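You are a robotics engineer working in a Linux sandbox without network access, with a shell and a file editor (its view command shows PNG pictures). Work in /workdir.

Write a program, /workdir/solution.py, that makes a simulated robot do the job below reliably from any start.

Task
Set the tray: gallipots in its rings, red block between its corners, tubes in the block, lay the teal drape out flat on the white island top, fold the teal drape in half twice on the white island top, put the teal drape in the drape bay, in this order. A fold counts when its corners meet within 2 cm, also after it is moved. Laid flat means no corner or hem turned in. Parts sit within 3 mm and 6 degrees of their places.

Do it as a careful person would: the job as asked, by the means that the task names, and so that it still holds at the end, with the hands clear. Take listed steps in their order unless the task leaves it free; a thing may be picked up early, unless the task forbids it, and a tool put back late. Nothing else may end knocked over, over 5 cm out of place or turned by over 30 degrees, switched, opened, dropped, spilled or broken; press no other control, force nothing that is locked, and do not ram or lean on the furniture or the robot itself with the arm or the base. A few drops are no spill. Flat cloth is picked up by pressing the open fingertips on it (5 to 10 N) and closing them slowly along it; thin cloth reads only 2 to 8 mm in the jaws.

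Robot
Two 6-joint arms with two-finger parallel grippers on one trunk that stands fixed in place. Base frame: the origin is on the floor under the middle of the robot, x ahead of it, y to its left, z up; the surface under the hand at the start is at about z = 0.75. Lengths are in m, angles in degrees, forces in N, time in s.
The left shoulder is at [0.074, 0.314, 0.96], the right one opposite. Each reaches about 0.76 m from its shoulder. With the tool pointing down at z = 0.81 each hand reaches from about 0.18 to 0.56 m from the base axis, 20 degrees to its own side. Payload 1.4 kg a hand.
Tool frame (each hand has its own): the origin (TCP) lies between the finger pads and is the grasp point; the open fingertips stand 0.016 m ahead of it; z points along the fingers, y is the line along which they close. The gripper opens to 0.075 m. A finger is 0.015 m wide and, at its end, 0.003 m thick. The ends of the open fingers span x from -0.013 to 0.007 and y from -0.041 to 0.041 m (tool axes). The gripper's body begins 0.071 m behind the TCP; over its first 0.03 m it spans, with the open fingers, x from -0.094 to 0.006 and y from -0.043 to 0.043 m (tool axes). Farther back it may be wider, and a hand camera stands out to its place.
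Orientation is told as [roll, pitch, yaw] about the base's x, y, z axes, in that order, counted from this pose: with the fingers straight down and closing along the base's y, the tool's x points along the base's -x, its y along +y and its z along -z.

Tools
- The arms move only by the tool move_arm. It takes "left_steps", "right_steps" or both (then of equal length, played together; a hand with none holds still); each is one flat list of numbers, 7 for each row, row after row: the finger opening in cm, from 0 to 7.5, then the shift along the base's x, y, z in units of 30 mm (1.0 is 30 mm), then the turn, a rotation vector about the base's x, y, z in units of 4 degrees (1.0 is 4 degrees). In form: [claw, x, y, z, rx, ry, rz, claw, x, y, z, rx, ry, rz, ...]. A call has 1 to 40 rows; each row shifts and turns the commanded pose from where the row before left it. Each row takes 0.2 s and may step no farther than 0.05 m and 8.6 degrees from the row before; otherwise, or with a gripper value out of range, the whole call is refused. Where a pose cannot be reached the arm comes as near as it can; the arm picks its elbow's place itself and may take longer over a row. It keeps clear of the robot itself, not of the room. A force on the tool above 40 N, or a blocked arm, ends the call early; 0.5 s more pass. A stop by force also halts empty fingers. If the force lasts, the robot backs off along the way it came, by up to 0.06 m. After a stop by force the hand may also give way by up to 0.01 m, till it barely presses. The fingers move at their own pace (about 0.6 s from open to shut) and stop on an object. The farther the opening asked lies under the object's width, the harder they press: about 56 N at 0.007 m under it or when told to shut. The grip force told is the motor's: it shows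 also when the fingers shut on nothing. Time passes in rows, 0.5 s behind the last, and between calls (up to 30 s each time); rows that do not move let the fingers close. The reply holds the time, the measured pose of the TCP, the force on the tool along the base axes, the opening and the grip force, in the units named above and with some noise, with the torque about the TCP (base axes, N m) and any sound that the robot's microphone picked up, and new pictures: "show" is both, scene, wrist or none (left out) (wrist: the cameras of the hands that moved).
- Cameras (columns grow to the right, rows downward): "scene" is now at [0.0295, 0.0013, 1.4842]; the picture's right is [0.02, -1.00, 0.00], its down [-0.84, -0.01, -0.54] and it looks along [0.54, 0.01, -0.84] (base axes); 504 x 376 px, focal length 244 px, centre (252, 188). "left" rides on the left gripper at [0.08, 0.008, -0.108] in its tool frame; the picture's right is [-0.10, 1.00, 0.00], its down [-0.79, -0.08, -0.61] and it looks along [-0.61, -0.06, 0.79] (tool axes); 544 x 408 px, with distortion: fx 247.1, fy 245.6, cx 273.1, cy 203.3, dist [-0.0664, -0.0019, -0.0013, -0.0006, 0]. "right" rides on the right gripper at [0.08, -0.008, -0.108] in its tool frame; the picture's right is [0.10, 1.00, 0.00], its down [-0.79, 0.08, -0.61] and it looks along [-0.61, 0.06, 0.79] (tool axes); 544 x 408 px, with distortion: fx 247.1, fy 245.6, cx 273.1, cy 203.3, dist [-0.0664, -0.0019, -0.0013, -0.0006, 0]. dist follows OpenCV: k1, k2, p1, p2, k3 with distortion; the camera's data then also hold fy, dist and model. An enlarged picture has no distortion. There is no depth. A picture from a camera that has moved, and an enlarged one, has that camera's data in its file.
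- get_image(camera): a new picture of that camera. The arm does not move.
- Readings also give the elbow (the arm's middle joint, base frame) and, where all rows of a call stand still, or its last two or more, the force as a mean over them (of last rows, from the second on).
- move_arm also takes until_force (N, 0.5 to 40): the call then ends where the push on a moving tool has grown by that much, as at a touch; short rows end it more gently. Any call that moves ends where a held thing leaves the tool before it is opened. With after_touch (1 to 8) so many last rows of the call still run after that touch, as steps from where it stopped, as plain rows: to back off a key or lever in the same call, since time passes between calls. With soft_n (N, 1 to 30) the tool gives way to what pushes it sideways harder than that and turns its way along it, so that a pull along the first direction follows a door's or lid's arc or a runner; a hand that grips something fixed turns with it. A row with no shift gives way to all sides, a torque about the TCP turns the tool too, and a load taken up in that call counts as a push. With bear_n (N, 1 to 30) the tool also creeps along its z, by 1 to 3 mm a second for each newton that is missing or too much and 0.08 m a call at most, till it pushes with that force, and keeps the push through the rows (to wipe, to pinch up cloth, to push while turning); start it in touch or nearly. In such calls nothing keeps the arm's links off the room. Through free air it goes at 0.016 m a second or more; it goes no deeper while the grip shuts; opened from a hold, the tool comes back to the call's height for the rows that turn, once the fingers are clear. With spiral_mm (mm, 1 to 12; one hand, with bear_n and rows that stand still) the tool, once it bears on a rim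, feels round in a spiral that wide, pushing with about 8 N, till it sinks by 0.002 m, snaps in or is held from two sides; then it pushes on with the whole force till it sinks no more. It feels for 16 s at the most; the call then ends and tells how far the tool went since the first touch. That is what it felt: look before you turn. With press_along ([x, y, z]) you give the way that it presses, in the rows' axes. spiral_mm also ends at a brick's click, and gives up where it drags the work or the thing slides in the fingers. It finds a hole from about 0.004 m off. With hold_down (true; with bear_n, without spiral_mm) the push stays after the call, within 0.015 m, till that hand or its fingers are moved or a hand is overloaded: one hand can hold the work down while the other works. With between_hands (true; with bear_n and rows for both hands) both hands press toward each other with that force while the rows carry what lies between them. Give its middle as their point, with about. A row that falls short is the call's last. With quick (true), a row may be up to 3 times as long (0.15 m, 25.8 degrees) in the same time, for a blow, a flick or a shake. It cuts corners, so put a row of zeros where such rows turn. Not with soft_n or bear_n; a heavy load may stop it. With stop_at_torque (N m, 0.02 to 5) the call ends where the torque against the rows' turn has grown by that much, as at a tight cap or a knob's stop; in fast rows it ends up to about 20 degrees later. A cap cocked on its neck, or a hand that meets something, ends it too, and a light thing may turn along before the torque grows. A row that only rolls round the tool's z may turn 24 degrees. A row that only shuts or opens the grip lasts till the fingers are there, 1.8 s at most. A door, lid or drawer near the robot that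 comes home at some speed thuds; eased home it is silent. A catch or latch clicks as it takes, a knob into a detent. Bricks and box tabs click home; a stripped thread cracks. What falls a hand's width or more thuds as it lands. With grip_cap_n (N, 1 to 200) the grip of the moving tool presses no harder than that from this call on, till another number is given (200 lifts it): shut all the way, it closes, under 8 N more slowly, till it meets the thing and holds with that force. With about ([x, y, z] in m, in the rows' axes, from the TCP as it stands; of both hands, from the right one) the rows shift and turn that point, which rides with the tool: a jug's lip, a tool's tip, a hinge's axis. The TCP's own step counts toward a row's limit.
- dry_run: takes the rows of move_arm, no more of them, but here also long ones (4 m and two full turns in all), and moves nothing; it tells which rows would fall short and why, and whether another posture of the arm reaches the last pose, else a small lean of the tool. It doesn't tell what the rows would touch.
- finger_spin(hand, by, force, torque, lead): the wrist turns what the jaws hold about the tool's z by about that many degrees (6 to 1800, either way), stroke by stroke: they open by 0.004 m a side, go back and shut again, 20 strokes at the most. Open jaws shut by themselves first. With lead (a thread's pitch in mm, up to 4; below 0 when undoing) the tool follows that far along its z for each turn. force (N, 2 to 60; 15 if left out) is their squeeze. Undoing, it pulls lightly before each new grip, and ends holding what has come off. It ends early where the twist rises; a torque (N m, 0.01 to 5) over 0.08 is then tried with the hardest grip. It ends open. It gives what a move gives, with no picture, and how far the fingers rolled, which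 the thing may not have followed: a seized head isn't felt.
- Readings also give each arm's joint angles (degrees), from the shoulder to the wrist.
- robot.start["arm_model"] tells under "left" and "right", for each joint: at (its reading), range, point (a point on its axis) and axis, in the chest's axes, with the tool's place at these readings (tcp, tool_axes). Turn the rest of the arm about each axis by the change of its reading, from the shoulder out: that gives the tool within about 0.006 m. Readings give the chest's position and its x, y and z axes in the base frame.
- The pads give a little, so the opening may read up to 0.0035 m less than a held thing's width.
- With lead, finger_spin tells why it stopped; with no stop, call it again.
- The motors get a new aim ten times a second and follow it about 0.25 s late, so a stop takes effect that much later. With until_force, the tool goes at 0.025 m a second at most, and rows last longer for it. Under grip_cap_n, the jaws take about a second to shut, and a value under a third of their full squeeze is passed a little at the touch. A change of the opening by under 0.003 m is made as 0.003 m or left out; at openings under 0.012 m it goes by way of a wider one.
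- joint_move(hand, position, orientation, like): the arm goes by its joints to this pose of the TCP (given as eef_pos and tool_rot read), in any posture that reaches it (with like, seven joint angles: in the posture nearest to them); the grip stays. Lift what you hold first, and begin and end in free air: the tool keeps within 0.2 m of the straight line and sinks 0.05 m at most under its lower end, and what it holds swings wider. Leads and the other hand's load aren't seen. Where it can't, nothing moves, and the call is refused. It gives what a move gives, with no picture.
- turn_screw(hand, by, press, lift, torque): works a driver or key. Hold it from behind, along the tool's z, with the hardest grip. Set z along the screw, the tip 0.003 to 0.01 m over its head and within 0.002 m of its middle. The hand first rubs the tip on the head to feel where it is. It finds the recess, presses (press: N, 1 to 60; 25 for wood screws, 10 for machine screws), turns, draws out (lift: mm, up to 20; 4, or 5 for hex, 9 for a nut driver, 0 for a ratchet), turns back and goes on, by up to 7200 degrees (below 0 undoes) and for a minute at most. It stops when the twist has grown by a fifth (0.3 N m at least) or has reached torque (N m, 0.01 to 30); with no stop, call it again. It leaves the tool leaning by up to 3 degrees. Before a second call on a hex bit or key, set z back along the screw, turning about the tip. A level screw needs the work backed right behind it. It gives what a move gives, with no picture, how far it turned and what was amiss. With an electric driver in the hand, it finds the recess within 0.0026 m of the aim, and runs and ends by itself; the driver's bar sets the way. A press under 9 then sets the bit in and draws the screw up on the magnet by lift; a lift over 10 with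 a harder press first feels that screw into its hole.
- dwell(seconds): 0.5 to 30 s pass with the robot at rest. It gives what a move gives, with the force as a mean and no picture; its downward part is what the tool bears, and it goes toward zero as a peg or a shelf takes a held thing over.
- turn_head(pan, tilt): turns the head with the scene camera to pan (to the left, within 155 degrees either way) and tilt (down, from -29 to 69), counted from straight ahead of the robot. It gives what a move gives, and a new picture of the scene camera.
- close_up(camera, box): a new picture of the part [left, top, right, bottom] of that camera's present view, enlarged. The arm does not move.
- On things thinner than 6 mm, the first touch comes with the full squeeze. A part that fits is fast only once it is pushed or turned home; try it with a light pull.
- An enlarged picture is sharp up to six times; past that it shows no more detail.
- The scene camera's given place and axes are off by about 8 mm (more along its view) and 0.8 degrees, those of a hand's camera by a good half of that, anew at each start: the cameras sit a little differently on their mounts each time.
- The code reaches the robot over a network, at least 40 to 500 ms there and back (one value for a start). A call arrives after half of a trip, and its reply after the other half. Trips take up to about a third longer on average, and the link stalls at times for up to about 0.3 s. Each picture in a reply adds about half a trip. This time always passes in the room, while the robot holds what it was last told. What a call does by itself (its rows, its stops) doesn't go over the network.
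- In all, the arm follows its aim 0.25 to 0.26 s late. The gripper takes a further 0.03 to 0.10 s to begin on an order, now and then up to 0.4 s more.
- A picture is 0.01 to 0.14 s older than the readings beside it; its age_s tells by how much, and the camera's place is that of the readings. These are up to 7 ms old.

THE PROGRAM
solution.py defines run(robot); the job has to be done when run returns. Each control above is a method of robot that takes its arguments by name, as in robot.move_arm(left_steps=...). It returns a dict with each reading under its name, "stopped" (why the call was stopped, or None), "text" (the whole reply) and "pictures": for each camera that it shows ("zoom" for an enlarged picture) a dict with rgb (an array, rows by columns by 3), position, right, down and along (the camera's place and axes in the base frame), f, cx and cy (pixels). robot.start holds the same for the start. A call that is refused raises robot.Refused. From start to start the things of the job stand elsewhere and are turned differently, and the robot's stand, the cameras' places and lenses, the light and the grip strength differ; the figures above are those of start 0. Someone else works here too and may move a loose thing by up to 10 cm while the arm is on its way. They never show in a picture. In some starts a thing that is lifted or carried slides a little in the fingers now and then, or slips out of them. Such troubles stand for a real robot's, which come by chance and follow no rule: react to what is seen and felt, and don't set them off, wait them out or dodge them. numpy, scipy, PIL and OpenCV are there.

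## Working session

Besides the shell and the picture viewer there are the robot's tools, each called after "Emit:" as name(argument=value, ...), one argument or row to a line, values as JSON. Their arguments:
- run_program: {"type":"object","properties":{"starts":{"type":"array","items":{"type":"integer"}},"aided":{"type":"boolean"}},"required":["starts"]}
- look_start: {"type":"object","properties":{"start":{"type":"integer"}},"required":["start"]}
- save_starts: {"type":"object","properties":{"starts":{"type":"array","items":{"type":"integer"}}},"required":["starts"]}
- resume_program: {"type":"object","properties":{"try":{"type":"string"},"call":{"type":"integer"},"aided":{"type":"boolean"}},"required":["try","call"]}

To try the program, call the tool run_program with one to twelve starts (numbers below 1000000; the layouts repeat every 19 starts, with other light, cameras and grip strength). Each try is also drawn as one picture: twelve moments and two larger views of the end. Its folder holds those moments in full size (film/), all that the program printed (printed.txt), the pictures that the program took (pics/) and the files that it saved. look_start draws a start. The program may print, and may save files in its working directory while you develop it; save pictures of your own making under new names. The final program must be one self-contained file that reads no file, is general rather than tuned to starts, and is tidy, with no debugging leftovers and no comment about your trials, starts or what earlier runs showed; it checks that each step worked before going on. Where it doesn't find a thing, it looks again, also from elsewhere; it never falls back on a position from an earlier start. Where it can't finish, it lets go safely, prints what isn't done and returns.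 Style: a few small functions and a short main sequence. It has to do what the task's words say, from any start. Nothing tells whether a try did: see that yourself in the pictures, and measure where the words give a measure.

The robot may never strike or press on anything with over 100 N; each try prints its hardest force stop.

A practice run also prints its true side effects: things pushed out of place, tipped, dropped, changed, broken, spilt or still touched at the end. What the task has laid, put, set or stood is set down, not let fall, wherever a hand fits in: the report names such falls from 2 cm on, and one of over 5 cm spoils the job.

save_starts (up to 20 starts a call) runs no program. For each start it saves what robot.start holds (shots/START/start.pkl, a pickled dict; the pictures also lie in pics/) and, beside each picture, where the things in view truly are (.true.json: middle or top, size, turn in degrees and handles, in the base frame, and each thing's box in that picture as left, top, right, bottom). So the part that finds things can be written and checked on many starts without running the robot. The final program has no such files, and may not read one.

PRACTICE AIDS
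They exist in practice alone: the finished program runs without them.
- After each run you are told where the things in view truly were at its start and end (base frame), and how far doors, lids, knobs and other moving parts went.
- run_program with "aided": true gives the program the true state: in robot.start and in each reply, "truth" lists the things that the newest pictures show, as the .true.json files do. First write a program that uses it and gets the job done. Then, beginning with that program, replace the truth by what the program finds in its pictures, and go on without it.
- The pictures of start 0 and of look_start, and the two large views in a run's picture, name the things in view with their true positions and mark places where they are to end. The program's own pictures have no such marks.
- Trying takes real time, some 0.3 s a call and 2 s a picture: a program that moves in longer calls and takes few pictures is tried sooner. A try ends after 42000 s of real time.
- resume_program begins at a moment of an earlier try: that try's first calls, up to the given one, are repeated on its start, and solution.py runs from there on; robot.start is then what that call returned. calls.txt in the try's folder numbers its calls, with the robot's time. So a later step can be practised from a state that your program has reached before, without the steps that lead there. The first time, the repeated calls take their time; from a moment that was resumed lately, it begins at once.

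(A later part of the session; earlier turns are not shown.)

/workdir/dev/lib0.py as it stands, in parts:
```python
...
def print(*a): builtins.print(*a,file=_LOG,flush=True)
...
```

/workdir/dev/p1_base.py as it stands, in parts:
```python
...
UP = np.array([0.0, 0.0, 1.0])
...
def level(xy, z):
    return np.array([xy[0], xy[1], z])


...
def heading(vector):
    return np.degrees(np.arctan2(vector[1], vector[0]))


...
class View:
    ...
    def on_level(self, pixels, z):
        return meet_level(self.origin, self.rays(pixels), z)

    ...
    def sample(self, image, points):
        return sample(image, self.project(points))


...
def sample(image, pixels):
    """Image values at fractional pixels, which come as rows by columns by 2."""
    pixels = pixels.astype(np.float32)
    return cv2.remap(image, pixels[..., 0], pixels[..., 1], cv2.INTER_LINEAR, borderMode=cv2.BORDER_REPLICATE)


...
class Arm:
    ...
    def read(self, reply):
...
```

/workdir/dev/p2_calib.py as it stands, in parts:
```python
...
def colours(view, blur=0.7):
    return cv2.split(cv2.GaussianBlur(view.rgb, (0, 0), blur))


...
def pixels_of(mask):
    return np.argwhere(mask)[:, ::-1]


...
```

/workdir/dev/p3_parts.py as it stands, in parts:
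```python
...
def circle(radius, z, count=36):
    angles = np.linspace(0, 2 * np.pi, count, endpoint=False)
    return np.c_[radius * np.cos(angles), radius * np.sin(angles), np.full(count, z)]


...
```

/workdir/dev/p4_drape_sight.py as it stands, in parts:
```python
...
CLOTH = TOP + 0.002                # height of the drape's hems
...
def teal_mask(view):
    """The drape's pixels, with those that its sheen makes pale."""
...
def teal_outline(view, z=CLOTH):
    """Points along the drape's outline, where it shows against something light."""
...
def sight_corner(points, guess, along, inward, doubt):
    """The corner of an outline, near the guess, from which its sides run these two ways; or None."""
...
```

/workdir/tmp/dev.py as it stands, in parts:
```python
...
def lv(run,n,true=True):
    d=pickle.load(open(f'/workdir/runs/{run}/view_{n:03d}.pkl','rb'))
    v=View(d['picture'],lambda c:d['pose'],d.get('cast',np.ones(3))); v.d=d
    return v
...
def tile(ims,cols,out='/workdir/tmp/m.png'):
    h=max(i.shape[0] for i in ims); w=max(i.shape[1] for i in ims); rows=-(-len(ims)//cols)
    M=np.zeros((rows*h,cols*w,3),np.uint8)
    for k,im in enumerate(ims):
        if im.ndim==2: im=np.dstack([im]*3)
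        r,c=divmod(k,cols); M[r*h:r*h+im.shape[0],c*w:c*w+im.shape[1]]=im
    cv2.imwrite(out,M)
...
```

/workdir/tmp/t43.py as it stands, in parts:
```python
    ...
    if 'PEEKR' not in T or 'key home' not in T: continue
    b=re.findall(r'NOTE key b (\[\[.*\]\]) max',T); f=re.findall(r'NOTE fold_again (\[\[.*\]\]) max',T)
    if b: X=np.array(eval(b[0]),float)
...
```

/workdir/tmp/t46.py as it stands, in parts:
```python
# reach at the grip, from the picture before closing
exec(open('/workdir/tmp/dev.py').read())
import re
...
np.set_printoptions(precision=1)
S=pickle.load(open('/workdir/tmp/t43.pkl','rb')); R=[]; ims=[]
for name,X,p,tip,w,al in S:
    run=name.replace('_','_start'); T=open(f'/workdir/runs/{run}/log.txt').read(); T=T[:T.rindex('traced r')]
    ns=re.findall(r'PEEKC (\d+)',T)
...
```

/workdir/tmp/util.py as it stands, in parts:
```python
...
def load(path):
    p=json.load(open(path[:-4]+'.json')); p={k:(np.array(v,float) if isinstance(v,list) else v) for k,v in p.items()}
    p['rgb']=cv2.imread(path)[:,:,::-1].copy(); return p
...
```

View /workdir/tmp/m.png

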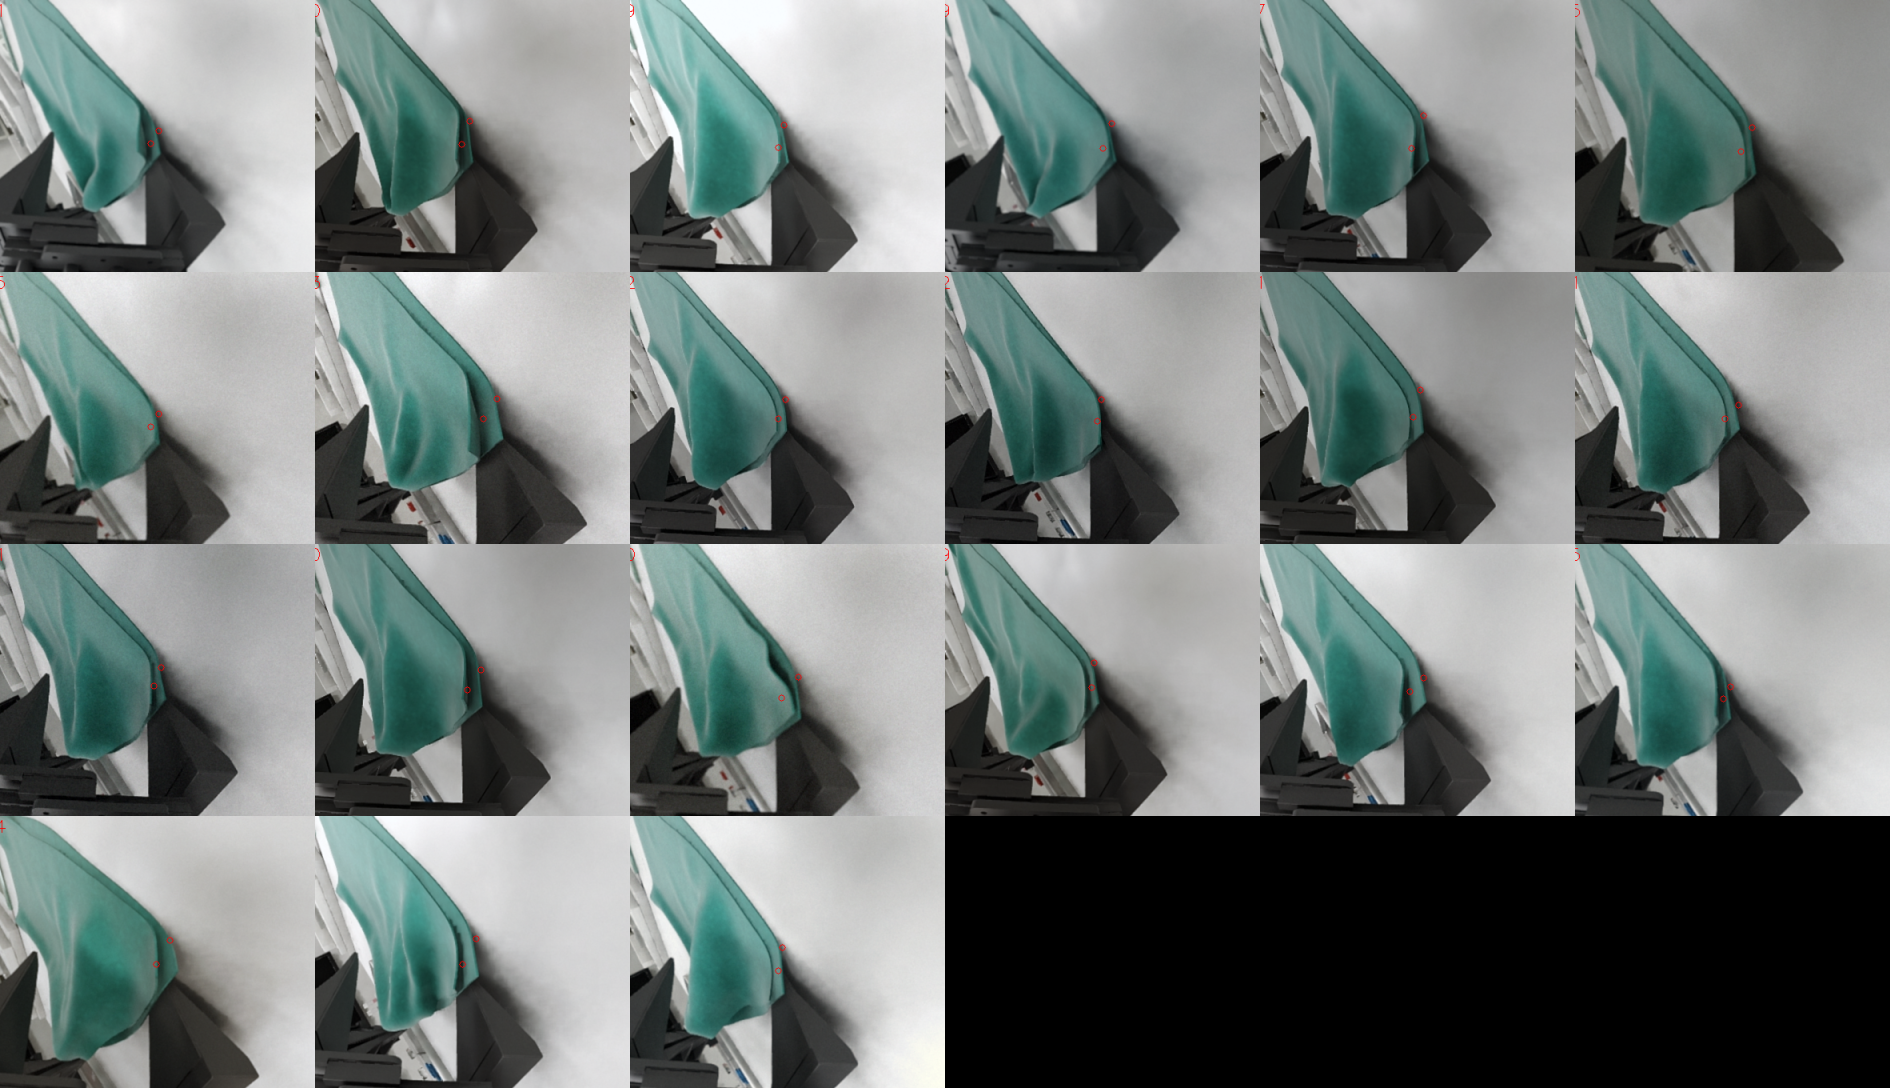

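```bash
cd /workdir && cat > tmp/t47.py <<'E'
# reach at the release, from the head picture
exec(open('/workdir/tmp/dev.py').read())
import re
def log(*a): pass
np.set_printoptions(precision=1)
S=pickle.load(open('/workdir/tmp/t43.pkl','rb')); R=[]; ims=[]
for name,X,p,tip,w,al in S:
    run=name.replace('_','_start'); T=open(f'/workdir/runs/{run}/log.txt').read()
    ns=re.findall(r'PEEKM (\d+)',T)
    if not ns or name in('131_124','127_98'): continue
    v=lv(run,int(ns[-1]))
    P=teal_outline(v,tip[2]+0.008); u=(P-tip)@np.c_[w,al]; k=(np.abs(u[:,0]-0.003)<0.012)&(np.abs(u[:,1])<0.06)
    e=-u[k,1].min() if k.any() else np.nan; med=-np.median(u[k,1])
    o=(tip-sight_corner(p,level(tip,CLOTH)+w*0.029-al*0.023,al,-w,0.03))@np.c_[w,al]*1000
    m=(X[1]+X[2])[:2]/2-np.r_[X[0,0]/2,min(0,X[0,1])]-o
    R.append(np.r_[e*1000,med*1000,m,(X[1]-X[2])[:2],heading(w)]); print(name,R[-1])
    g=np.mgrid[0.04:-0.04:-0.00035,0.035:-0.055:-0.00035]; G=tip+UP*0.008+g[0][...,None]*w+g[1][...,None]*al
    im=np.dstack([v.sample(v.rgb[...,c].astype(np.float32),G) for c in(2,1,0)]).clip(0,255).astype(np.uint8).copy()
    cv2.circle(im,(100,114),2,(0,0,255)); cv2.putText(im,f'{name} {m[1]:.0f} b{R[-1][5]:.0f}',(3,im.shape[0]-5),0,0.5,(0,0,255)); ims.append((m[1],im))
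R=np.array(R); print(R.mean(0),R.std(0)); np.set_printoptions(precision=2); print(np.corrcoef(R.T))
tile([i for _,i in sorted(ims,key=lambda a:a[0])],7)
E
python3 tmp/t47.py | tail -9
```

```text
137_149 [ 12.5   7.2  40.8 -33.1  11.   -2.   -6.8]
[ 17.9  14.7  28.6 -21.4   9.5   2.8  -2.4] [3.8 3.7 4.2 7.  3.6 6.7 2.1]
[[ 1.    0.92 -0.19 -0.34 -0.32 -0.31  0.22]
 [ 0.92  1.   -0.1  -0.12 -0.28 -0.19  0.38]
 [-0.19 -0.1   1.    0.06  0.24  0.09 -0.26]
 [-0.34 -0.12  0.06  1.    0.28  0.62  0.57]
 [-0.32 -0.28  0.24  0.28  1.    0.16 -0.26]
 [-0.31 -0.19  0.09  0.62  0.16  1.    0.34]
 [ 0.22  0.38 -0.26  0.57 -0.26  0.34  1.  ]]
```

View /workdir/tmp/m.png

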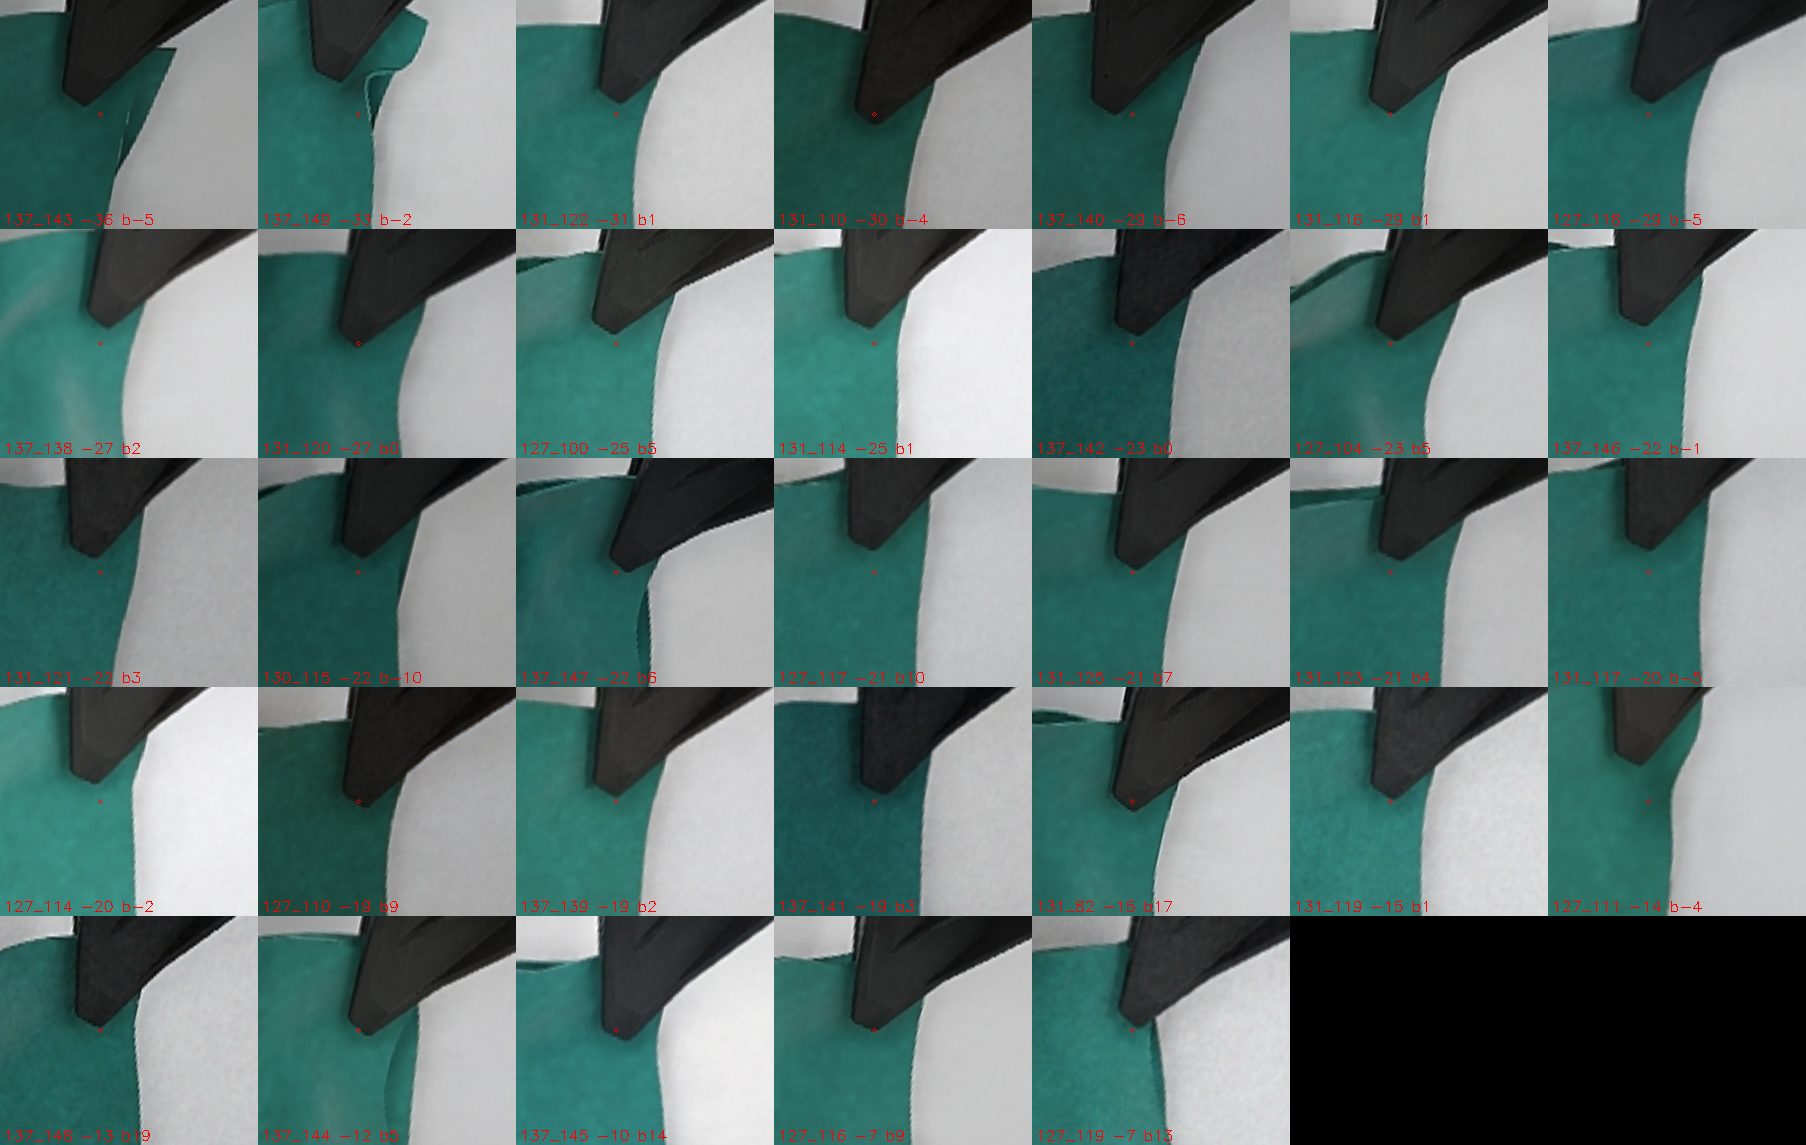

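```bash
cd /workdir && cat > tmp/t48.py <<'E'
# reach at the release, from the head picture: regression
exec(open('/workdir/tmp/dev.py').read())
import re,itertools
def log(*a): pass
np.set_printoptions(precision=1)
S=pickle.load(open('/workdir/tmp/t43.pkl','rb')); R=[]; Y=[]
for name,X,p,tip,w,al in S:
    run=name.replace('_','_start'); T=open(f'/workdir/runs/{run}/log.txt').read()
    ns=re.findall(r'PEEKM (\d+)',T)
    if not ns or name in('131_124','127_98'): continue
    v=lv(run,int(ns[-1])); z=tip[2]+0.008
    u=(teal_outline(v,z)-tip)@np.c_[w,al]*1000
    r,g,b=colours(v); dark=(~teal_mask(v))&(g<0.45*np.percentile(g,90)); dark=cv2.morphologyEx(dark.astype(np.uint8),cv2.MORPH_OPEN,np.ones((7,7)))>0
    d=(v.on_level(pixels_of(dark),z)-tip)@np.c_[w,al]*1000; d=d[(np.abs(d)<30).all(1)]; d=d[d[:,0]<d[:,0].min()+3]; t=np.r_[d[:,0].min(),d[:,1].mean()]
    u=u[np.abs(u[:,1]+15)<30]; u=u[u[:,1]<t[1]]
    e=lambda a,b:np.median(u[(u[:,0]-t[0]>a)&(u[:,0]-t[0]<b),1])
    top=u[(u[:,0]-t[0]>-5)&(u[:,0]-t[0]<30)]
    o=(tip-sight_corner(p,level(tip,CLOTH)+w*0.029-al*0.023,al,-w,0.03))@np.c_[w,al]*1000
    m=(X[1]+X[2])[:2]/2-np.r_[X[0,0]/2,min(0,X[0,1])]-o
    F=dict(t=t[1],tx=t[0],ext=top[:,1].min()-t[1],exta=top[:,1].min(),hi=top[:,0].max()-t[0],e0=e(-3,6)-t[1],e20=e(-25,-15)-t[1],e50=e(-55,-45)-t[1],e100=e(-105,-95)-t[1],h=heading(w),
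           diag=(top@[1,-1]).max()-t@[1,-1],diaga=(top@[1,-1]).max(),flare=top[:,1].min()-e(-25,-15))
    R.append(list(F.values())); Y.append([m[1],X[1,1]-o[1]-X[0,1]/2,X[2,1]-o[1]-X[0,1]/2,m[0]]); print(name,np.array(Y[-1]),np.array(R[-1]))
R=np.array(R); Y=np.array(Y); R=np.where(np.isnan(R),np.nanmean(R,0),R); N=list(F)
for j,yn in enumerate(('m','B','C','mx')):
  print(yn,Y[:,j].std().round(1))
  for k in(1,2,3):
    L=[]
    for c in itertools.combinations(range(len(N)),k):
        A=np.c_[R[:,c],np.ones(len(R))]; H=A@np.linalg.pinv(A); res=(Y[:,j]-H@Y[:,j])/(1-np.diag(H)); L.append((res.std().round(1),[N[i] for i in c],(np.linalg.pinv(A)@Y[:,j]).round(2).tolist()))
    for l in sorted(L)[:3]: print('   ',*l)
E
python3 tmp/t48.py | tail -40
```

```text
m 7.0
    5.0 ['flare'] [1.23, -13.12]
    6.0 ['ext'] [0.72, -7.84]
    6.3 ['diag'] [-0.4, -9.06]
    5.0 ['e50', 'flare'] [-0.23, 1.19, -16.02]
    5.1 ['e100', 'flare'] [-0.09, 1.19, -14.86]
    5.1 ['ext', 'e50'] [0.91, -0.95, -15.04]
    5.1 ['e0', 'e50', 'flare'] [0.3, -0.44, 0.94, -15.23]
    5.1 ['e20', 'e50', 'flare'] [0.42, -0.55, 1.1, -15.24]
    5.1 ['e50', 'diag', 'flare'] [-0.46, -0.18, 0.85, -15.45]
B 9.6
    7.0 ['flare'] [1.64, -10.24]
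    7.6 ['ext'] [1.1, -0.4]
    7.7 ['diaga'] [-0.65, 2.46]
    7.0 ['diaga', 'flare'] [-0.3, 1.17, -2.42]
    7.0 ['ext', 'e50'] [1.3, -0.96, -7.71]
    7.0 ['exta', 'h'] [1.34, 1.99, 8.98]
    6.9 ['ext', 'e50', 'diaga'] [0.73, -1.02, -0.4, -4.4]
    7.0 ['e0', 'e50', 'diaga'] [0.77, -1.11, -0.49, -3.77]
    7.0 ['e50', 'diaga', 'flare'] [-0.51, -0.46, 0.84, -4.71]
C 5.5
    4.8 ['flare'] [0.75, -19.08]
    5.3 ['ext'] [0.43, -16.07]
    5.3 ['exta'] [0.56, -13.54]
    4.7 ['ext', 'e50'] [0.56, -0.67, -21.18]
    4.8 ['e0', 'e50'] [0.7, -0.74, -21.43]
    4.8 ['e50', 'flare'] [-0.23, 0.71, -22.0]
    4.7 ['ext', 'e50', 'e100'] [0.62, -0.88, 0.18, -19.74]
    4.8 ['e0', 'e50', 'flare'] [0.29, -0.44, 0.47, -21.22]
    4.8 ['e20', 'e50', 'flare'] [0.4, -0.54, 0.63, -21.25]
mx 4.2
    4.2 ['t'] [0.6, 28.63]
    4.3 ['e20'] [-0.33, 24.55]
    4.4 ['e0'] [-0.25, 24.54]
    4.1 ['ext', 'diaga'] [-0.67, -0.3, 27.07]
    4.2 ['t', 'diag'] [0.81, -0.09, 31.57]
    4.2 ['t', 'diaga'] [0.82, -0.12, 33.02]
    4.1 ['ext', 'exta', 'diaga'] [-0.97, 0.56, -0.28, 31.02]
    4.1 ['t', 'ext', 'diaga'] [0.56, -0.41, -0.28, 31.02]
    4.1 ['t', 'exta', 'diaga'] [0.97, -0.41, -0.28, 31.02]
numpy/_core/fromnumeric.py:3860: RuntimeWarning: Mean of empty slice.
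  return _methods._mean(a, axis=axis, dtype=dtype,
numpy/_core/_methods.py:144: RuntimeWarning: invalid value encountered in scalar divide
  ret = ret.dtype.type(ret / rcount)
```

```bash
cd /workdir && cat > tmp/t49.py <<'E'
import sys,glob,re,numpy as np
np.set_printoptions(precision=1,suppress=True,linewidth=200)
R=[]
for r in sys.argv[1:]:
  for d in sorted(glob.glob(f'/workdir/runs/{r}*')):
    T=open(d+'/log.txt').read()
    if 'NOTE key b' not in T or 'key home' not in T or 'NOTE fold_again' not in T or d[-3:] in('124','t98'): continue
    D=lambda s:np.array(eval(re.findall(r'DRAPE (\[\[.*?\]\])',s)[-1]),float)
    a=T[:T.index('NOTE fold_again')]
    L=[D(a[:a.rindex('NOTE release')]),D(a)]+[D(T[:T.rindex('NOTE key '+k+' ')]) for k in 'psb']
    row=[]
    for c in L: row+=[*((c[1]+c[2]-c[0]-c[3])/2)[:2],*(c[1]-c[2])[:2],*(c[0]-c[3])[:2]]
    R.append(np.reshape(row,(5,6))); print(d[14:].replace('start','').ljust(8),'mx',R[-1][:,0],'my',R[-1][:,1],'by',R[-1][:,3],'z',L[0][1:3,2]-750)
R=np.array(R); print(R.mean(0)); print(R.std(0)); print(np.diff(R,axis=1).std(0))
E
python3 tmp/t49.py 127 130 131
```

```text
127_100  mx [-23.    3.   -0.5  -1.   -4. ] my [-13.   -8.   -7.5  -7.5  -7. ] by [2. 2. 2. 2. 5.] z [48. 51.]
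127_104  mx [-25.    2.5  -2.   -2.   -4.5] my [-14.5  -8.5  -8.5  -9.   -4.5] by [5. 5. 5. 5. 5.] z [53. 53.]
127_110  mx [-28.   -2.5  -4.   -3.5  -2.5] my [-8.5 -6.5 -7.5 -7.5 -2.5] by [10. 10.  9.  9.  9.] z [46. 49.]
127_111  mx [-19.   -1.5  -3.5  -3.5  -5. ] my [-7.  -2.  -2.  -1.5  3. ] by [ 0. -3. -2. -1. -4.] z [46. 47.]
127_114  mx [-24.    0.5  -2.5  -3.   -2.5] my [-8.5 -7.  -7.  -7.  -3. ] by [-4. -2. -2. -3. -2.] z [48. 53.]
127_116  mx [-25.   -1.   -2.5  -2.5  -4. ] my [ 3.5  7.5  7.   7.  10. ] by [16. 10. 11. 11.  9.] z [47. 49.]
127_117  mx [-24.5  -1.5  -2.5  -2.   -5.5] my [-5.5 -6.  -6.5 -6.  -5.5] by [11. 10. 11. 10. 10.] z [45. 50.]
127_118  mx [-26.   -4.5  -9.   -8.5 -12.5] my [-15.5 -14.  -12.5 -12.5 -11.5] by [-5. -5. -5. -5. -5.] z [46. 51.]
127_119  mx [-22.5  -1.5  -3.   -2.5  -1. ] my [10.  11.  10.5 10.5 10.5] by [15. 17. 18. 18. 13.] z [44. 46.]
131_110  mx [-17.   -1.   -1.5  -0.5  -4. ] my [ -4.  -11.  -12.5 -12.5 -11.5] by [-5. -3. -2. -2. -4.] z [46. 49.]
131_114  mx [-20.5   2.   -1.5  -1.   -4. ] my [-4.  -7.5 -9.  -9.  -6. ] by [-2. -2. -1. -1.  1.] z [45. 49.]
131_116  mx [-23.   -2.5  -4.   -4.   -5. ] my [-15.5 -13.5 -12.5 -13.  -11. ] by [1. 1. 1. 1. 1.] z [45. 48.]
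131_117  mx [-25.  -2.  -3.  -3.  -6.] my [-12.  -10.   -9.   -9.   -4.5] by [-5. -4. -4. -5. -5.] z [47. 52.]
131_119  mx [-21.    1.5  -1.5  -1.5  -3.5] my [-6.  -3.  -1.  -0.5  4.5] by [-1.  1.  1.  2.  1.] z [43. 48.]
131_120  mx [-24.5  -4.5  -7.   -7.5  -9. ] my [ -9.5 -11.5 -11.  -11.5  -9.5] by [-1.  0.  0.  0.  0.] z [44. 42.]
131_121  mx [-20.    5.    2.5   2.5  -0.5] my [-3.  -7.  -6.5 -6.  -4.5] by [8. 2. 2. 2. 3.] z [45. 50.]
131_122  mx [-21.   -1.5  -1.5  -1.   -5. ] my [-12.5 -14.  -14.5 -14.5 -11.5] by [0. 2. 2. 2. 1.] z [45. 50.]
131_123  mx [-26.5  -1.   -3.   -2.5  -4.5] my [-7.5 -5.  -5.5 -6.  -4. ] by [5. 3. 3. 4. 4.] z [47. 50.]
131_125  mx [-21.5   1.5  -2.   -2.   -2.5] my [-3.5 -3.5 -3.  -3.  -0.5] by [9. 6. 7. 7. 7.] z [45. 47.]
131_82   mx [-23.5   2.5   1.5   1.   -1.5] my [1.  1.  0.5 0.5 1.5] by [16. 14. 15. 15. 17.] z [46. 45.]
[[-23.   -6.8   0.5   3.8   1.1  -0.7]
 [ -0.3  -5.9   4.8   3.2   1.6  -2.8]
 [ -2.5  -5.9   6.6   3.5   1.6  -2.8]
 [ -2.4  -5.9   6.5   3.5   1.5  -2.8]
 [ -4.3  -3.4   9.6   3.3   1.   -0.1]]
[[2.7 6.4 1.2 7.  1.7 3.6]
 [2.5 6.4 2.1 6.  1.3 3.3]
 [2.4 6.3 2.6 6.2 1.2 3.2]
 [2.4 6.4 2.4 6.2 1.2 3.3]
 [2.6 6.4 4.  6.  1.3 2.7]]
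[[2.9 3.2 1.7 2.4 0.9 1.7]
 [1.2 0.9 1.4 0.6 0.2 0.6]
 [0.4 0.3 0.7 0.5 0.5 0.5]
 [1.6 1.6 2.1 1.8 0.7 1.5]]
```

```bash
cd /workdir && cat > tmp/t50.py <<'E'
# landing in the head's own frame against what the head sees at the release
exec(open('/workdir/tmp/dev.py').read())
import re,itertools,warnings; warnings.simplefilter('ignore')
def log(*a): pass
np.set_printoptions(precision=1)
S=pickle.load(open('/workdir/tmp/t43.pkl','rb')); R=[]; Y=[]; W=[]
for name,X,p,tip,w,al in S:
    run=name.replace('_','_start'); T=open(f'/workdir/runs/{run}/log.txt').read()
    ns=re.findall(r'PEEKM (\d+)',T)
    if not ns or name in('131_124','127_98'): continue
    f=re.findall(r'NOTE fold_again (\[\[.*\]\]) max',T)
    X=np.array(eval(f[0]),float) if f else X-[[-.6,2.7,0],[-1.9,3.9,0],[-6.7,3.8,0]]
    X=np.vstack([X,[0,0,0]]); z=tip[2]+0.008
    v=lv(run,int(ns[-1])); vz=lv(run,int(re.findall(r'PEEKZ (\d+)',T)[-1]))
    c=sight_corner(teal_outline(vz),level(tip,CLOTH)+w*0.029-al*0.023,al,-w,0.03)
    if c is None: continue
    c=(c-tip)@np.c_[w,al]*1000; D=c-[X[:,0].max(),X[:,1].min()]
    u=(teal_outline(v,z)-tip)@np.c_[w,al]*1000
    r,g,b=colours(v); dark=(~teal_mask(v))&(g<0.45*np.percentile(g,90)); dark=cv2.morphologyEx(dark.astype(np.uint8),cv2.MORPH_OPEN,np.ones((7,7)))>0
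    d=(v.on_level(pixels_of(dark),z)-tip)@np.c_[w,al]*1000; d=d[(np.abs(d)<30).all(1)]; d=d[d[:,0]<d[:,0].min()+3]; t=np.r_[d[:,0].min(),d[:,1].mean()]
    u=u[np.abs(u[:,1]+15)<30]; u=u[u[:,1]<t[1]]
    e=lambda a,b:np.median(u[(u[:,0]-t[0]>a)&(u[:,0]-t[0]<b),1])
    top=u[(u[:,0]-t[0]>-5)&(u[:,0]-t[0]<30)]
    o=(tip-sight_corner(p,level(tip,CLOTH)+w*0.029-al*0.023,al,-w,0.03))@np.c_[w,al]*1000
    F=dict(t=t[1],tx=t[0],ext=top[:,1].min(),hi=top[:,0].max(),e0=e(-3,6),e20=e(-25,-15),e50=e(-55,-45),e100=e(-105,-95),h=heading(w),diag=(top@[1,-1]).max(),flare=top[:,1].min()-e(-25,-15))
    R.append(list(F.values())); Y.append([D[1]+(X[1,1]+X[2,1])/2,D[1]+X[1,1],D[1]+X[2,1],D[0]+(X[1,0]+X[2,0])/2]); W.append(D+[max(0,X[0,0]),min(0,X[0,1])]+o); print(name,np.array(Y[-1]),W[-1],np.array(R[-1])[:6])
R=np.array(R); Y=np.array(Y); R=np.where(np.isnan(R),np.nanmean(R,0),R); N=list(F); W=np.array(W); print('head-wrist',W.mean(0),W.std(0),(W-R[:,[1,0]]).std(0))
for j,yn in enumerate(('m','B','C','mx')):
  print(yn,Y[:,j].std().round(1))
  for k in(1,2):
    L=[]
    for c in itertools.combinations(range(len(N)),k):
        A=np.c_[R[:,c],np.ones(len(R))]; H=A@np.linalg.pinv(A); res=(Y[:,j]-H@Y[:,j])/(1-np.diag(H)); L.append((res.std().round(1),[N[i] for i in c],(np.linalg.pinv(A)@Y[:,j]).round(2).tolist()))
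    for l in sorted(L)[:3]: print('   ',*l)
E
python3 tmp/t50.py
```

```text
127_100 [-14.6 -13.6 -15.6  42.8] [10.4 13. ] [  0.7   6.2 -20.6  19.1 -17.1 -13.3]
127_104 [-16.7 -14.2 -19.2  42.7] [9.9 9. ] [ -3.    4.1 -24.7  15.  -21.1 -13.4]
127_110 [ -8.5  -3.5 -13.5  42.1] [11.4 13.3] [ -2.3   1.1 -15.9   9.5 -13.9 -10.2]
127_111 [ -8.9 -10.4  -7.4  45.6] [16.8  7.8] [  4.2  15.2 -19.   35.7 -14.3  -8. ]
127_114 [-11.6 -12.6 -10.6  47.1] [13.8 11.7] [  2.8   9.2 -16.   22.8 -12.6 -11.7]
127_116 [-2.9  2.1 -7.9 37.4] [6.6 4.8] [  0.7   2.4 -17.1  12.2 -15.6 -12.9]
127_117 [-12.4  -7.4 -17.4  44.6] [13.7  9.7] [  1.5  10.7 -19.5  26.7 -18.5 -15.8]
127_118 [-14.8 -17.3 -12.3  37.8] [ 9.8 15.1] [ -1.4   6.9 -23.7  19.8 -19.5 -14.1]
127_119 [ -1.6   6.9 -10.1  39.8] [11.2  3.5] [ -3.7   4.1  -8.9   4.7  -7.9 -10.8]
130_115 [-13.3 -18.3  -8.3  41.4] [11.8  8.8] [ -1.8   8.3 -21.7  21.2 -19.3 -13.9]
131_110 [-21.8 -23.3 -20.3  34.5] [6.7 7.2] [ -0.6  -1.1 -21.1  12.  -18.1 -12.5]
131_114 [-11.4 -12.4 -10.4  44.8] [11.6 14. ] [  2.9   8.  -11.6  15.2  -9.5  -8. ]
131_116 [-17.2 -16.7 -17.7  38.1] [ 9.  13.8] [ -0.4   3.5 -20.   16.  -17.1 -12.4]
131_117 [-15.  -17.  -13.   45.7] [15.8 13. ] [  0.7  10.3 -21.7  27.6 -20.  -18.1]
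131_119 [-13.5 -13.  -14.   40.1] [7.7 6.3] [ -1.    4.2 -15.6  11.9 -13.3 -10.9]
131_120 [-26.8 -26.8 -26.8  37.9] [11.1  0.9] [ -0.8   2.2 -23.6  14.9 -20.6 -14.2]
131_121 [-8.9 -7.9 -9.9 44.1] [ 8.4 13.4] [  2.6   7.5 -15.3  21.9 -13.6  -9.4]
131_122 [-14.1 -13.1 -15.1  38.4] [10.9 18.2] [ -1.3   7.1 -15.7  15.5 -11.7  -7.1]
131_123 [-19.1 -17.6 -20.6  41.3] [8.4 1. ] [ -3.5   6.4 -25.7  18.7 -22.6 -19. ]
131_125 [-14.4 -11.4 -17.4  40.7] [9.9 7.8] [ -1.7   3.7 -19.2  15.1 -17.1 -12.5]
131_82 [ -9.7  -2.7 -16.7  40.8] [4.  4.3] [ -1.   -1.  -16.    7.3 -13.6  -8.6]
137_138 [-17.3 -16.3 -18.2  41. ] [14.3 11.1] [ -3.2   8.7 -15.4  16.2 -13.6  -8.6]
137_139 [-16.5 -15.6 -17.5  42.3] [9.3 3.7] [  0.4   4.8 -17.3  15.8 -14.7 -10.2]
137_140 [-15.3 -18.3 -12.2  44.9] [ 7.7 15.1] [  6.7   2.6 -25.4  26.9 -17.6 -11.7]
137_141 [-17.3 -15.8 -18.7  41.1] [11.1  5.4] [ -2.7   5.5 -19.6  16.7 -18.5 -16.5]
137_142 [-17.1 -17.1 -17.   40.6] [9.8 9. ] [ -1.5   5.6 -21.1  18.  -18.1 -14.3]
137_143 [-16.2 -18.8 -13.7  43.9] [ 9.4 20.5] [  5.7   5.9 -26.4  23.6 -20.   -9.5]
137_144 [-17.9 -15.5 -20.4  42.9] [ 5.1 -5.2] [ -4.2   1.1 -21.4   9.1 -21.1 -19.2]
137_145 [-10.7  -3.7 -17.6  36.9] [9.9 1. ] [ -2.7  -0.5 -16.4   8.2 -14.5 -15.5]
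137_146 [-17.9 -18.5 -17.4  40. ] [12.3  5.3] [  2.4   8.3 -19.1  24.  -16.9 -13. ]
137_147 [-19.5 -16.5 -22.4  40.7] [17.   3.3] [ -5.8   3.1 -15.7  32.8 -13.  -11.7]
137_148 [ -2.6   6.9 -12.   37.5] [ 5.  14.3] [  0.9   3.8 -14.3  16.  -12.3 -13.2]
137_149 [-14.  -15.1 -13.   49.9] [ 8.9 21.3] [  8.1  14.3 -24.5  38.3 -15.   -5.4]
head-wrist [10.3  9.1] [3.1 5.9] [3.2 4.7]
m 5.2
    4.4 ['e0'] [0.94, 1.17]
    4.5 ['ext'] [0.76, 0.62]
    5.2 ['diag'] [-0.2, -6.41]
    4.3 ['e0', 'e20'] [1.19, -0.4, 0.3]
    4.3 ['e0', 'h'] [1.01, 0.63, 3.95]
    4.3 ['t', 'ext'] [0.53, 0.87, 2.63]
B 7.6
    6.2 ['ext'] [1.21, 10.58]
    6.5 ['e0'] [1.32, 8.74]
    6.8 ['diag'] [-0.43, 3.33]
    6.0 ['e0', 'h'] [1.48, 1.32, 14.51]
    6.1 ['e0', 'e20'] [1.97, -1.03, 6.51]
    6.1 ['e0', 'flare'] [1.05, 0.62, 8.61]
C 4.4
    4.1 ['t'] [0.68, -15.23]
    4.2 ['e0'] [0.55, -6.4]
    4.2 ['tx'] [0.48, -17.95]
    3.7 ['t', 'ext'] [0.83, 0.47, -6.21]
    3.8 ['t', 'e0'] [0.64, 0.51, -6.96]
    3.9 ['t', 'flare'] [1.03, 0.44, -12.24]
mx 3.2
    2.6 ['tx'] [0.56, 38.42]
    2.7 ['hi'] [0.26, 36.74]
    2.8 ['t'] [0.59, 41.54]
    2.5 ['t', 'tx'] [0.33, 0.42, 39.18]
    2.6 ['t', 'hi'] [0.33, 0.18, 38.15]
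    2.6 ['tx', 'flare'] [0.52, -0.13, 37.77]
```

```bash
cd /workdir && cat dev/dbg.py | head -70; awk '/NOTE turned/,/key gather/' runs/131_start110/log.txt | cut -c1-150 | head -40
```

```text
# ---- development only
import builtins, pickle, time, sys
np.set_printoptions(precision=4,suppress=True,linewidth=200)
_LOG=open("log.txt","w")
def log(*a):
    if a[0] is not None: builtins.print(*a,file=_LOG,flush=True)
QUALITY=[]
def quality(spare): QUALITY[:] = np.round(spare).astype(int).tolist()
TRUTH={}
_call=Rig.call
_N=[0]
_T=[time.process_time()]
def call(self,tool,**kw):
    cpu=time.process_time()-_T[0]
    r=_call(self,tool,**kw); _N[0]+=1; _T[0]=time.process_time()
    if r.get('truth'):
        names={t['name'] for t in r['truth']}
        for n in names: TRUTH[n]=[t for t in r['truth'] if t['name']==n]
    s=f"#{_N[0]} {tool} t={r.get('time')}"+(f" cpu={cpu:.1f}" if cpu>1 else '')
    for a in self.arms:
        if a.side+'_steps' in kw:
            e=''
            if hasattr(a,'goal'): e='err '+str(((a.forward(a.angles)[0]-a.forward(a.goal)[0])[:3,3]*1000).round(1))+str(np.degrees(a.angles-a.goal).round(1))
            s+=f" | {a.side[0]} n={len(kw[a.side+'_steps'])//7} at {a.point} {e} F{a.force} w={a.width} g={r[a.side+'_grasp_force']}"
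    s+=' '+str({k:v for k,v in kw.items() if not k.endswith('_steps')} or '')
    extra=[l for l in r['text'].split('\n') if not l.startswith(('time','left_','right_','chest','head','left joints','right joints')) and 'times; it has' not in l]
    log(s,*extra)
    return r
Rig.call=call
_view=Rig.view
VIEWS=[]
def view(self,picture,arm=None):
    v=_view(self,picture,arm); v.n=_N[0]
    pickle.dump(dict(n=_N[0],picture={k:x for k,x in picture.items()},pose=v.pose,side=arm and arm.side,tool=arm.pose if arm else None,width=arm.width if arm else None,arms=[a.pose for a in self.arms],state=[{k:x for k,x in a.__dict__.items()} for a in self.arms],head=self.head_errors,cast=self.casts[arm.side if arm else 'scene'],truth=dict(TRUTH)),open(f'view_{_N[0]:03d}.pkl','wb'))
    return v
Rig.view=view
def dump(rig,name,**extra):
    pickle.dump(dict(arms=[{k:v for k,v in a.__dict__.items()} for a in rig.arms],head=rig.head_errors,casts=rig.casts,eyes=[(rig.eyes[a][0].pose,rig.eyes[a][0].lens,rig.eyes[a][0].dist,rig.eyes[a][0].size,rig.eyes[a][1]) for a in rig.arms],n=_N[0],**extra),open(name+'.pkl','wb'))
    log('DUMP',name,'at call',_N[0])
def drape_truth(rig):
    t=TRUTH.get('teal drape')
    if t: log('DRAPE',{k:v for k,v in t[0].items() if k not in('name','corners')}); return np.array(t[0]['own_corners'])

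def restore(robot):
    import base64
    sts=[pickle.loads(base64.b64decode(x)) for x in STATE]
    st=min(sts,key=lambda st:sum(np.abs(np.radians(robot.start[d['side']+'_joint angles'])[JOINTS]-d['angles']).sum() for d in st['arms'])+abs(st['time']-robot.start['time'])*(0.01 if st['time'] else 0))
    rig=Rig.__new__(Rig); rig.robot=robot; rig.arms=[]
    for d in st['arms']:
        a=Arm.__new__(Arm); a.obstacles=np.zeros((0,4)); a.__dict__.update(d); rig.arms.append(a)
    rig.left,rig.right=rig.arms; rig.head_errors=st['head']; _N[0]=st['n']
    rig.casts=st.get('casts') or {c:np.ones(3) for c in('scene','left','right')}
    rig.eyes={}
    for a,e in zip(rig.arms,st.get('eyes',[None,None])):
        if e is None: rig.eyes[a]=(rig.look(a),a.pose); continue
        v=View.__new__(View); v.pose,v.lens,v.dist,v.size=e[:4]; rig.eyes[a]=(v,e[4])
    rig.look()
    return rig,st
def corners(rig=None):
    if not TRUTH: return np.zeros((4,3))
    if rig: rig.look()
    t=TRUTH['teal drape'][0]; c=np.array(t['own_corners'])
    log('DRAPE',(c[:,:3]*1000).round().astype(int).tolist(),{k:v for k,v in t.items() if k not in('name','corners','own_corners','box','centre','size')})
    return c
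def snap(rig,pts=None):
    c=corners(rig) if pts is None else pts
    m=np.array(TRUTH['teal drape'][0]['centre']); pts=np.vstack([c,m])
    return rig.zoom(np.vstack([pts+[0.06,0.06,0],pts-[0.06,0.06,0]]))

NOTE turned [[2, 1, 12], [6, -7, 12]] max 15
DUMP turned at call 108
#109 turn_head t=228.6 {'pan': -6, 'tilt': 58}
#110 close_up t=None {'camera': 'scene', 'box': [237, 147, 357, 237]}
#111 move_arm t=232.2 | r n=14 at [ 0.466  -0.2255  0.8091] err [4.5 2.7 1.4][-0.1 -0.1 -0.2 -0.8 -0.8  0.3] F[-6.6 -0.5  0.3] w=0.0122 g=0.1 
#112 move_arm t=233.2 | r n=2 at [ 0.463  -0.2279  0.7814] err [1.4 0.4 1.4][ 0.  -0.  -0.3  0.1 -0.1 -0.3] F[ 0.3 -0.2  2. ] w=0.0122 g=0.1 
#113 move_arm t=235.2 | r n=7 at [ 0.4602 -0.2293  0.7652] err [-1.4 -1.  -2.9][-0.   0.3  0.2 -0.2  0.2  0.1] F[0.3 0.5 6.4] w=0.0122 g=0.0 
#114 move_arm t=239.5 | r n=18 at [ 0.5852 -0.2761  0.7697] err [-0.6 -4.1  3.2][-0.2 -0.4 -0.   0.5  0.6  0. ] F[7.3 1.1 4.3] w=0.0122 g=0.1 
#115 move_arm t=241.0 | r n=4 at [ 0.5859 -0.2767  0.8147] err [ 0.7 -0.5 -0.1][ 0.   0.5 -0.9  0.6  0.2 -0. ] F[10.6  1.2 -0.3] w=0.0122 g=0.1 
#116 move_arm t=244.8 | r n=16 at [ 0.1673 -0.5304  0.9418] err [-2.8 -0.5  1.9][-0.3 -1.   0.6 -0.4  0.5 -0.2] F[ 2.3 -3.1  0.9] w=0.0122 g=0.0 
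#117 turn_head t=245.9 {'pan': -6, 'tilt': 58}
#118 close_up t=None {'camera': 'scene', 'box': [249, 127, 353, 204]}
#119 turn_head t=247.1 {'pan': -6, 'tilt': 58}
#120 close_up t=None {'camera': 'scene', 'box': [249, 127, 353, 204]}
NOTE size [-6.  5. -2. -2.] 14
#121 turn_head t=248.4 {'pan': -6, 'tilt': 58}
#122 close_up t=None {'camera': 'scene', 'box': [249, 127, 353, 204]}
#123 move_arm t=255.2 | l n=29 at [ 0.3913 -0.1425  0.822 ] err [ 0.   1.5 -6.2][-0.1  0.7 -0.  -0.  -0.  -0. ] F[-5.3  9.2 -0.9] w=0.0634 g=0.1 
#124 get_image t=None {'camera': 'left'} taken
#125 move_arm t=256.5 | l n=3 at [ 0.4171 -0.1541  0.7713] err [-1.1  3.5 -4.8][-0.1  0.1  0.7 -0.   0.  -0.1] F[-5.8  8.2  1.6] w=0.0634 g=0.0 
NOTE key obstacle l 0.003 126
#126 move_arm t=258.5 | l n=7 at [ 0.4174 -0.1584  0.7608] err [-0.9 -0.8 -3.1][ 0.1  0.7 -0.7  0.4 -0.   0.2] F[ 0.9  0.3 11.7] w=0.0634 g=0.1 
NOTE key obstacle l 0.004 127
#127 move_arm t=260.8 | l n=7 at [ 0.4166 -0.1573  0.7632] err [-0.7  1.1 -0.6][-0.  -0.6  1.5 -1.2  0.   0.2] F[-1.2  1.6  8.7] w=0.0029 g=55.9 
NOTE key gather l 0.0029 lean 30 [ 9. 11.]
```

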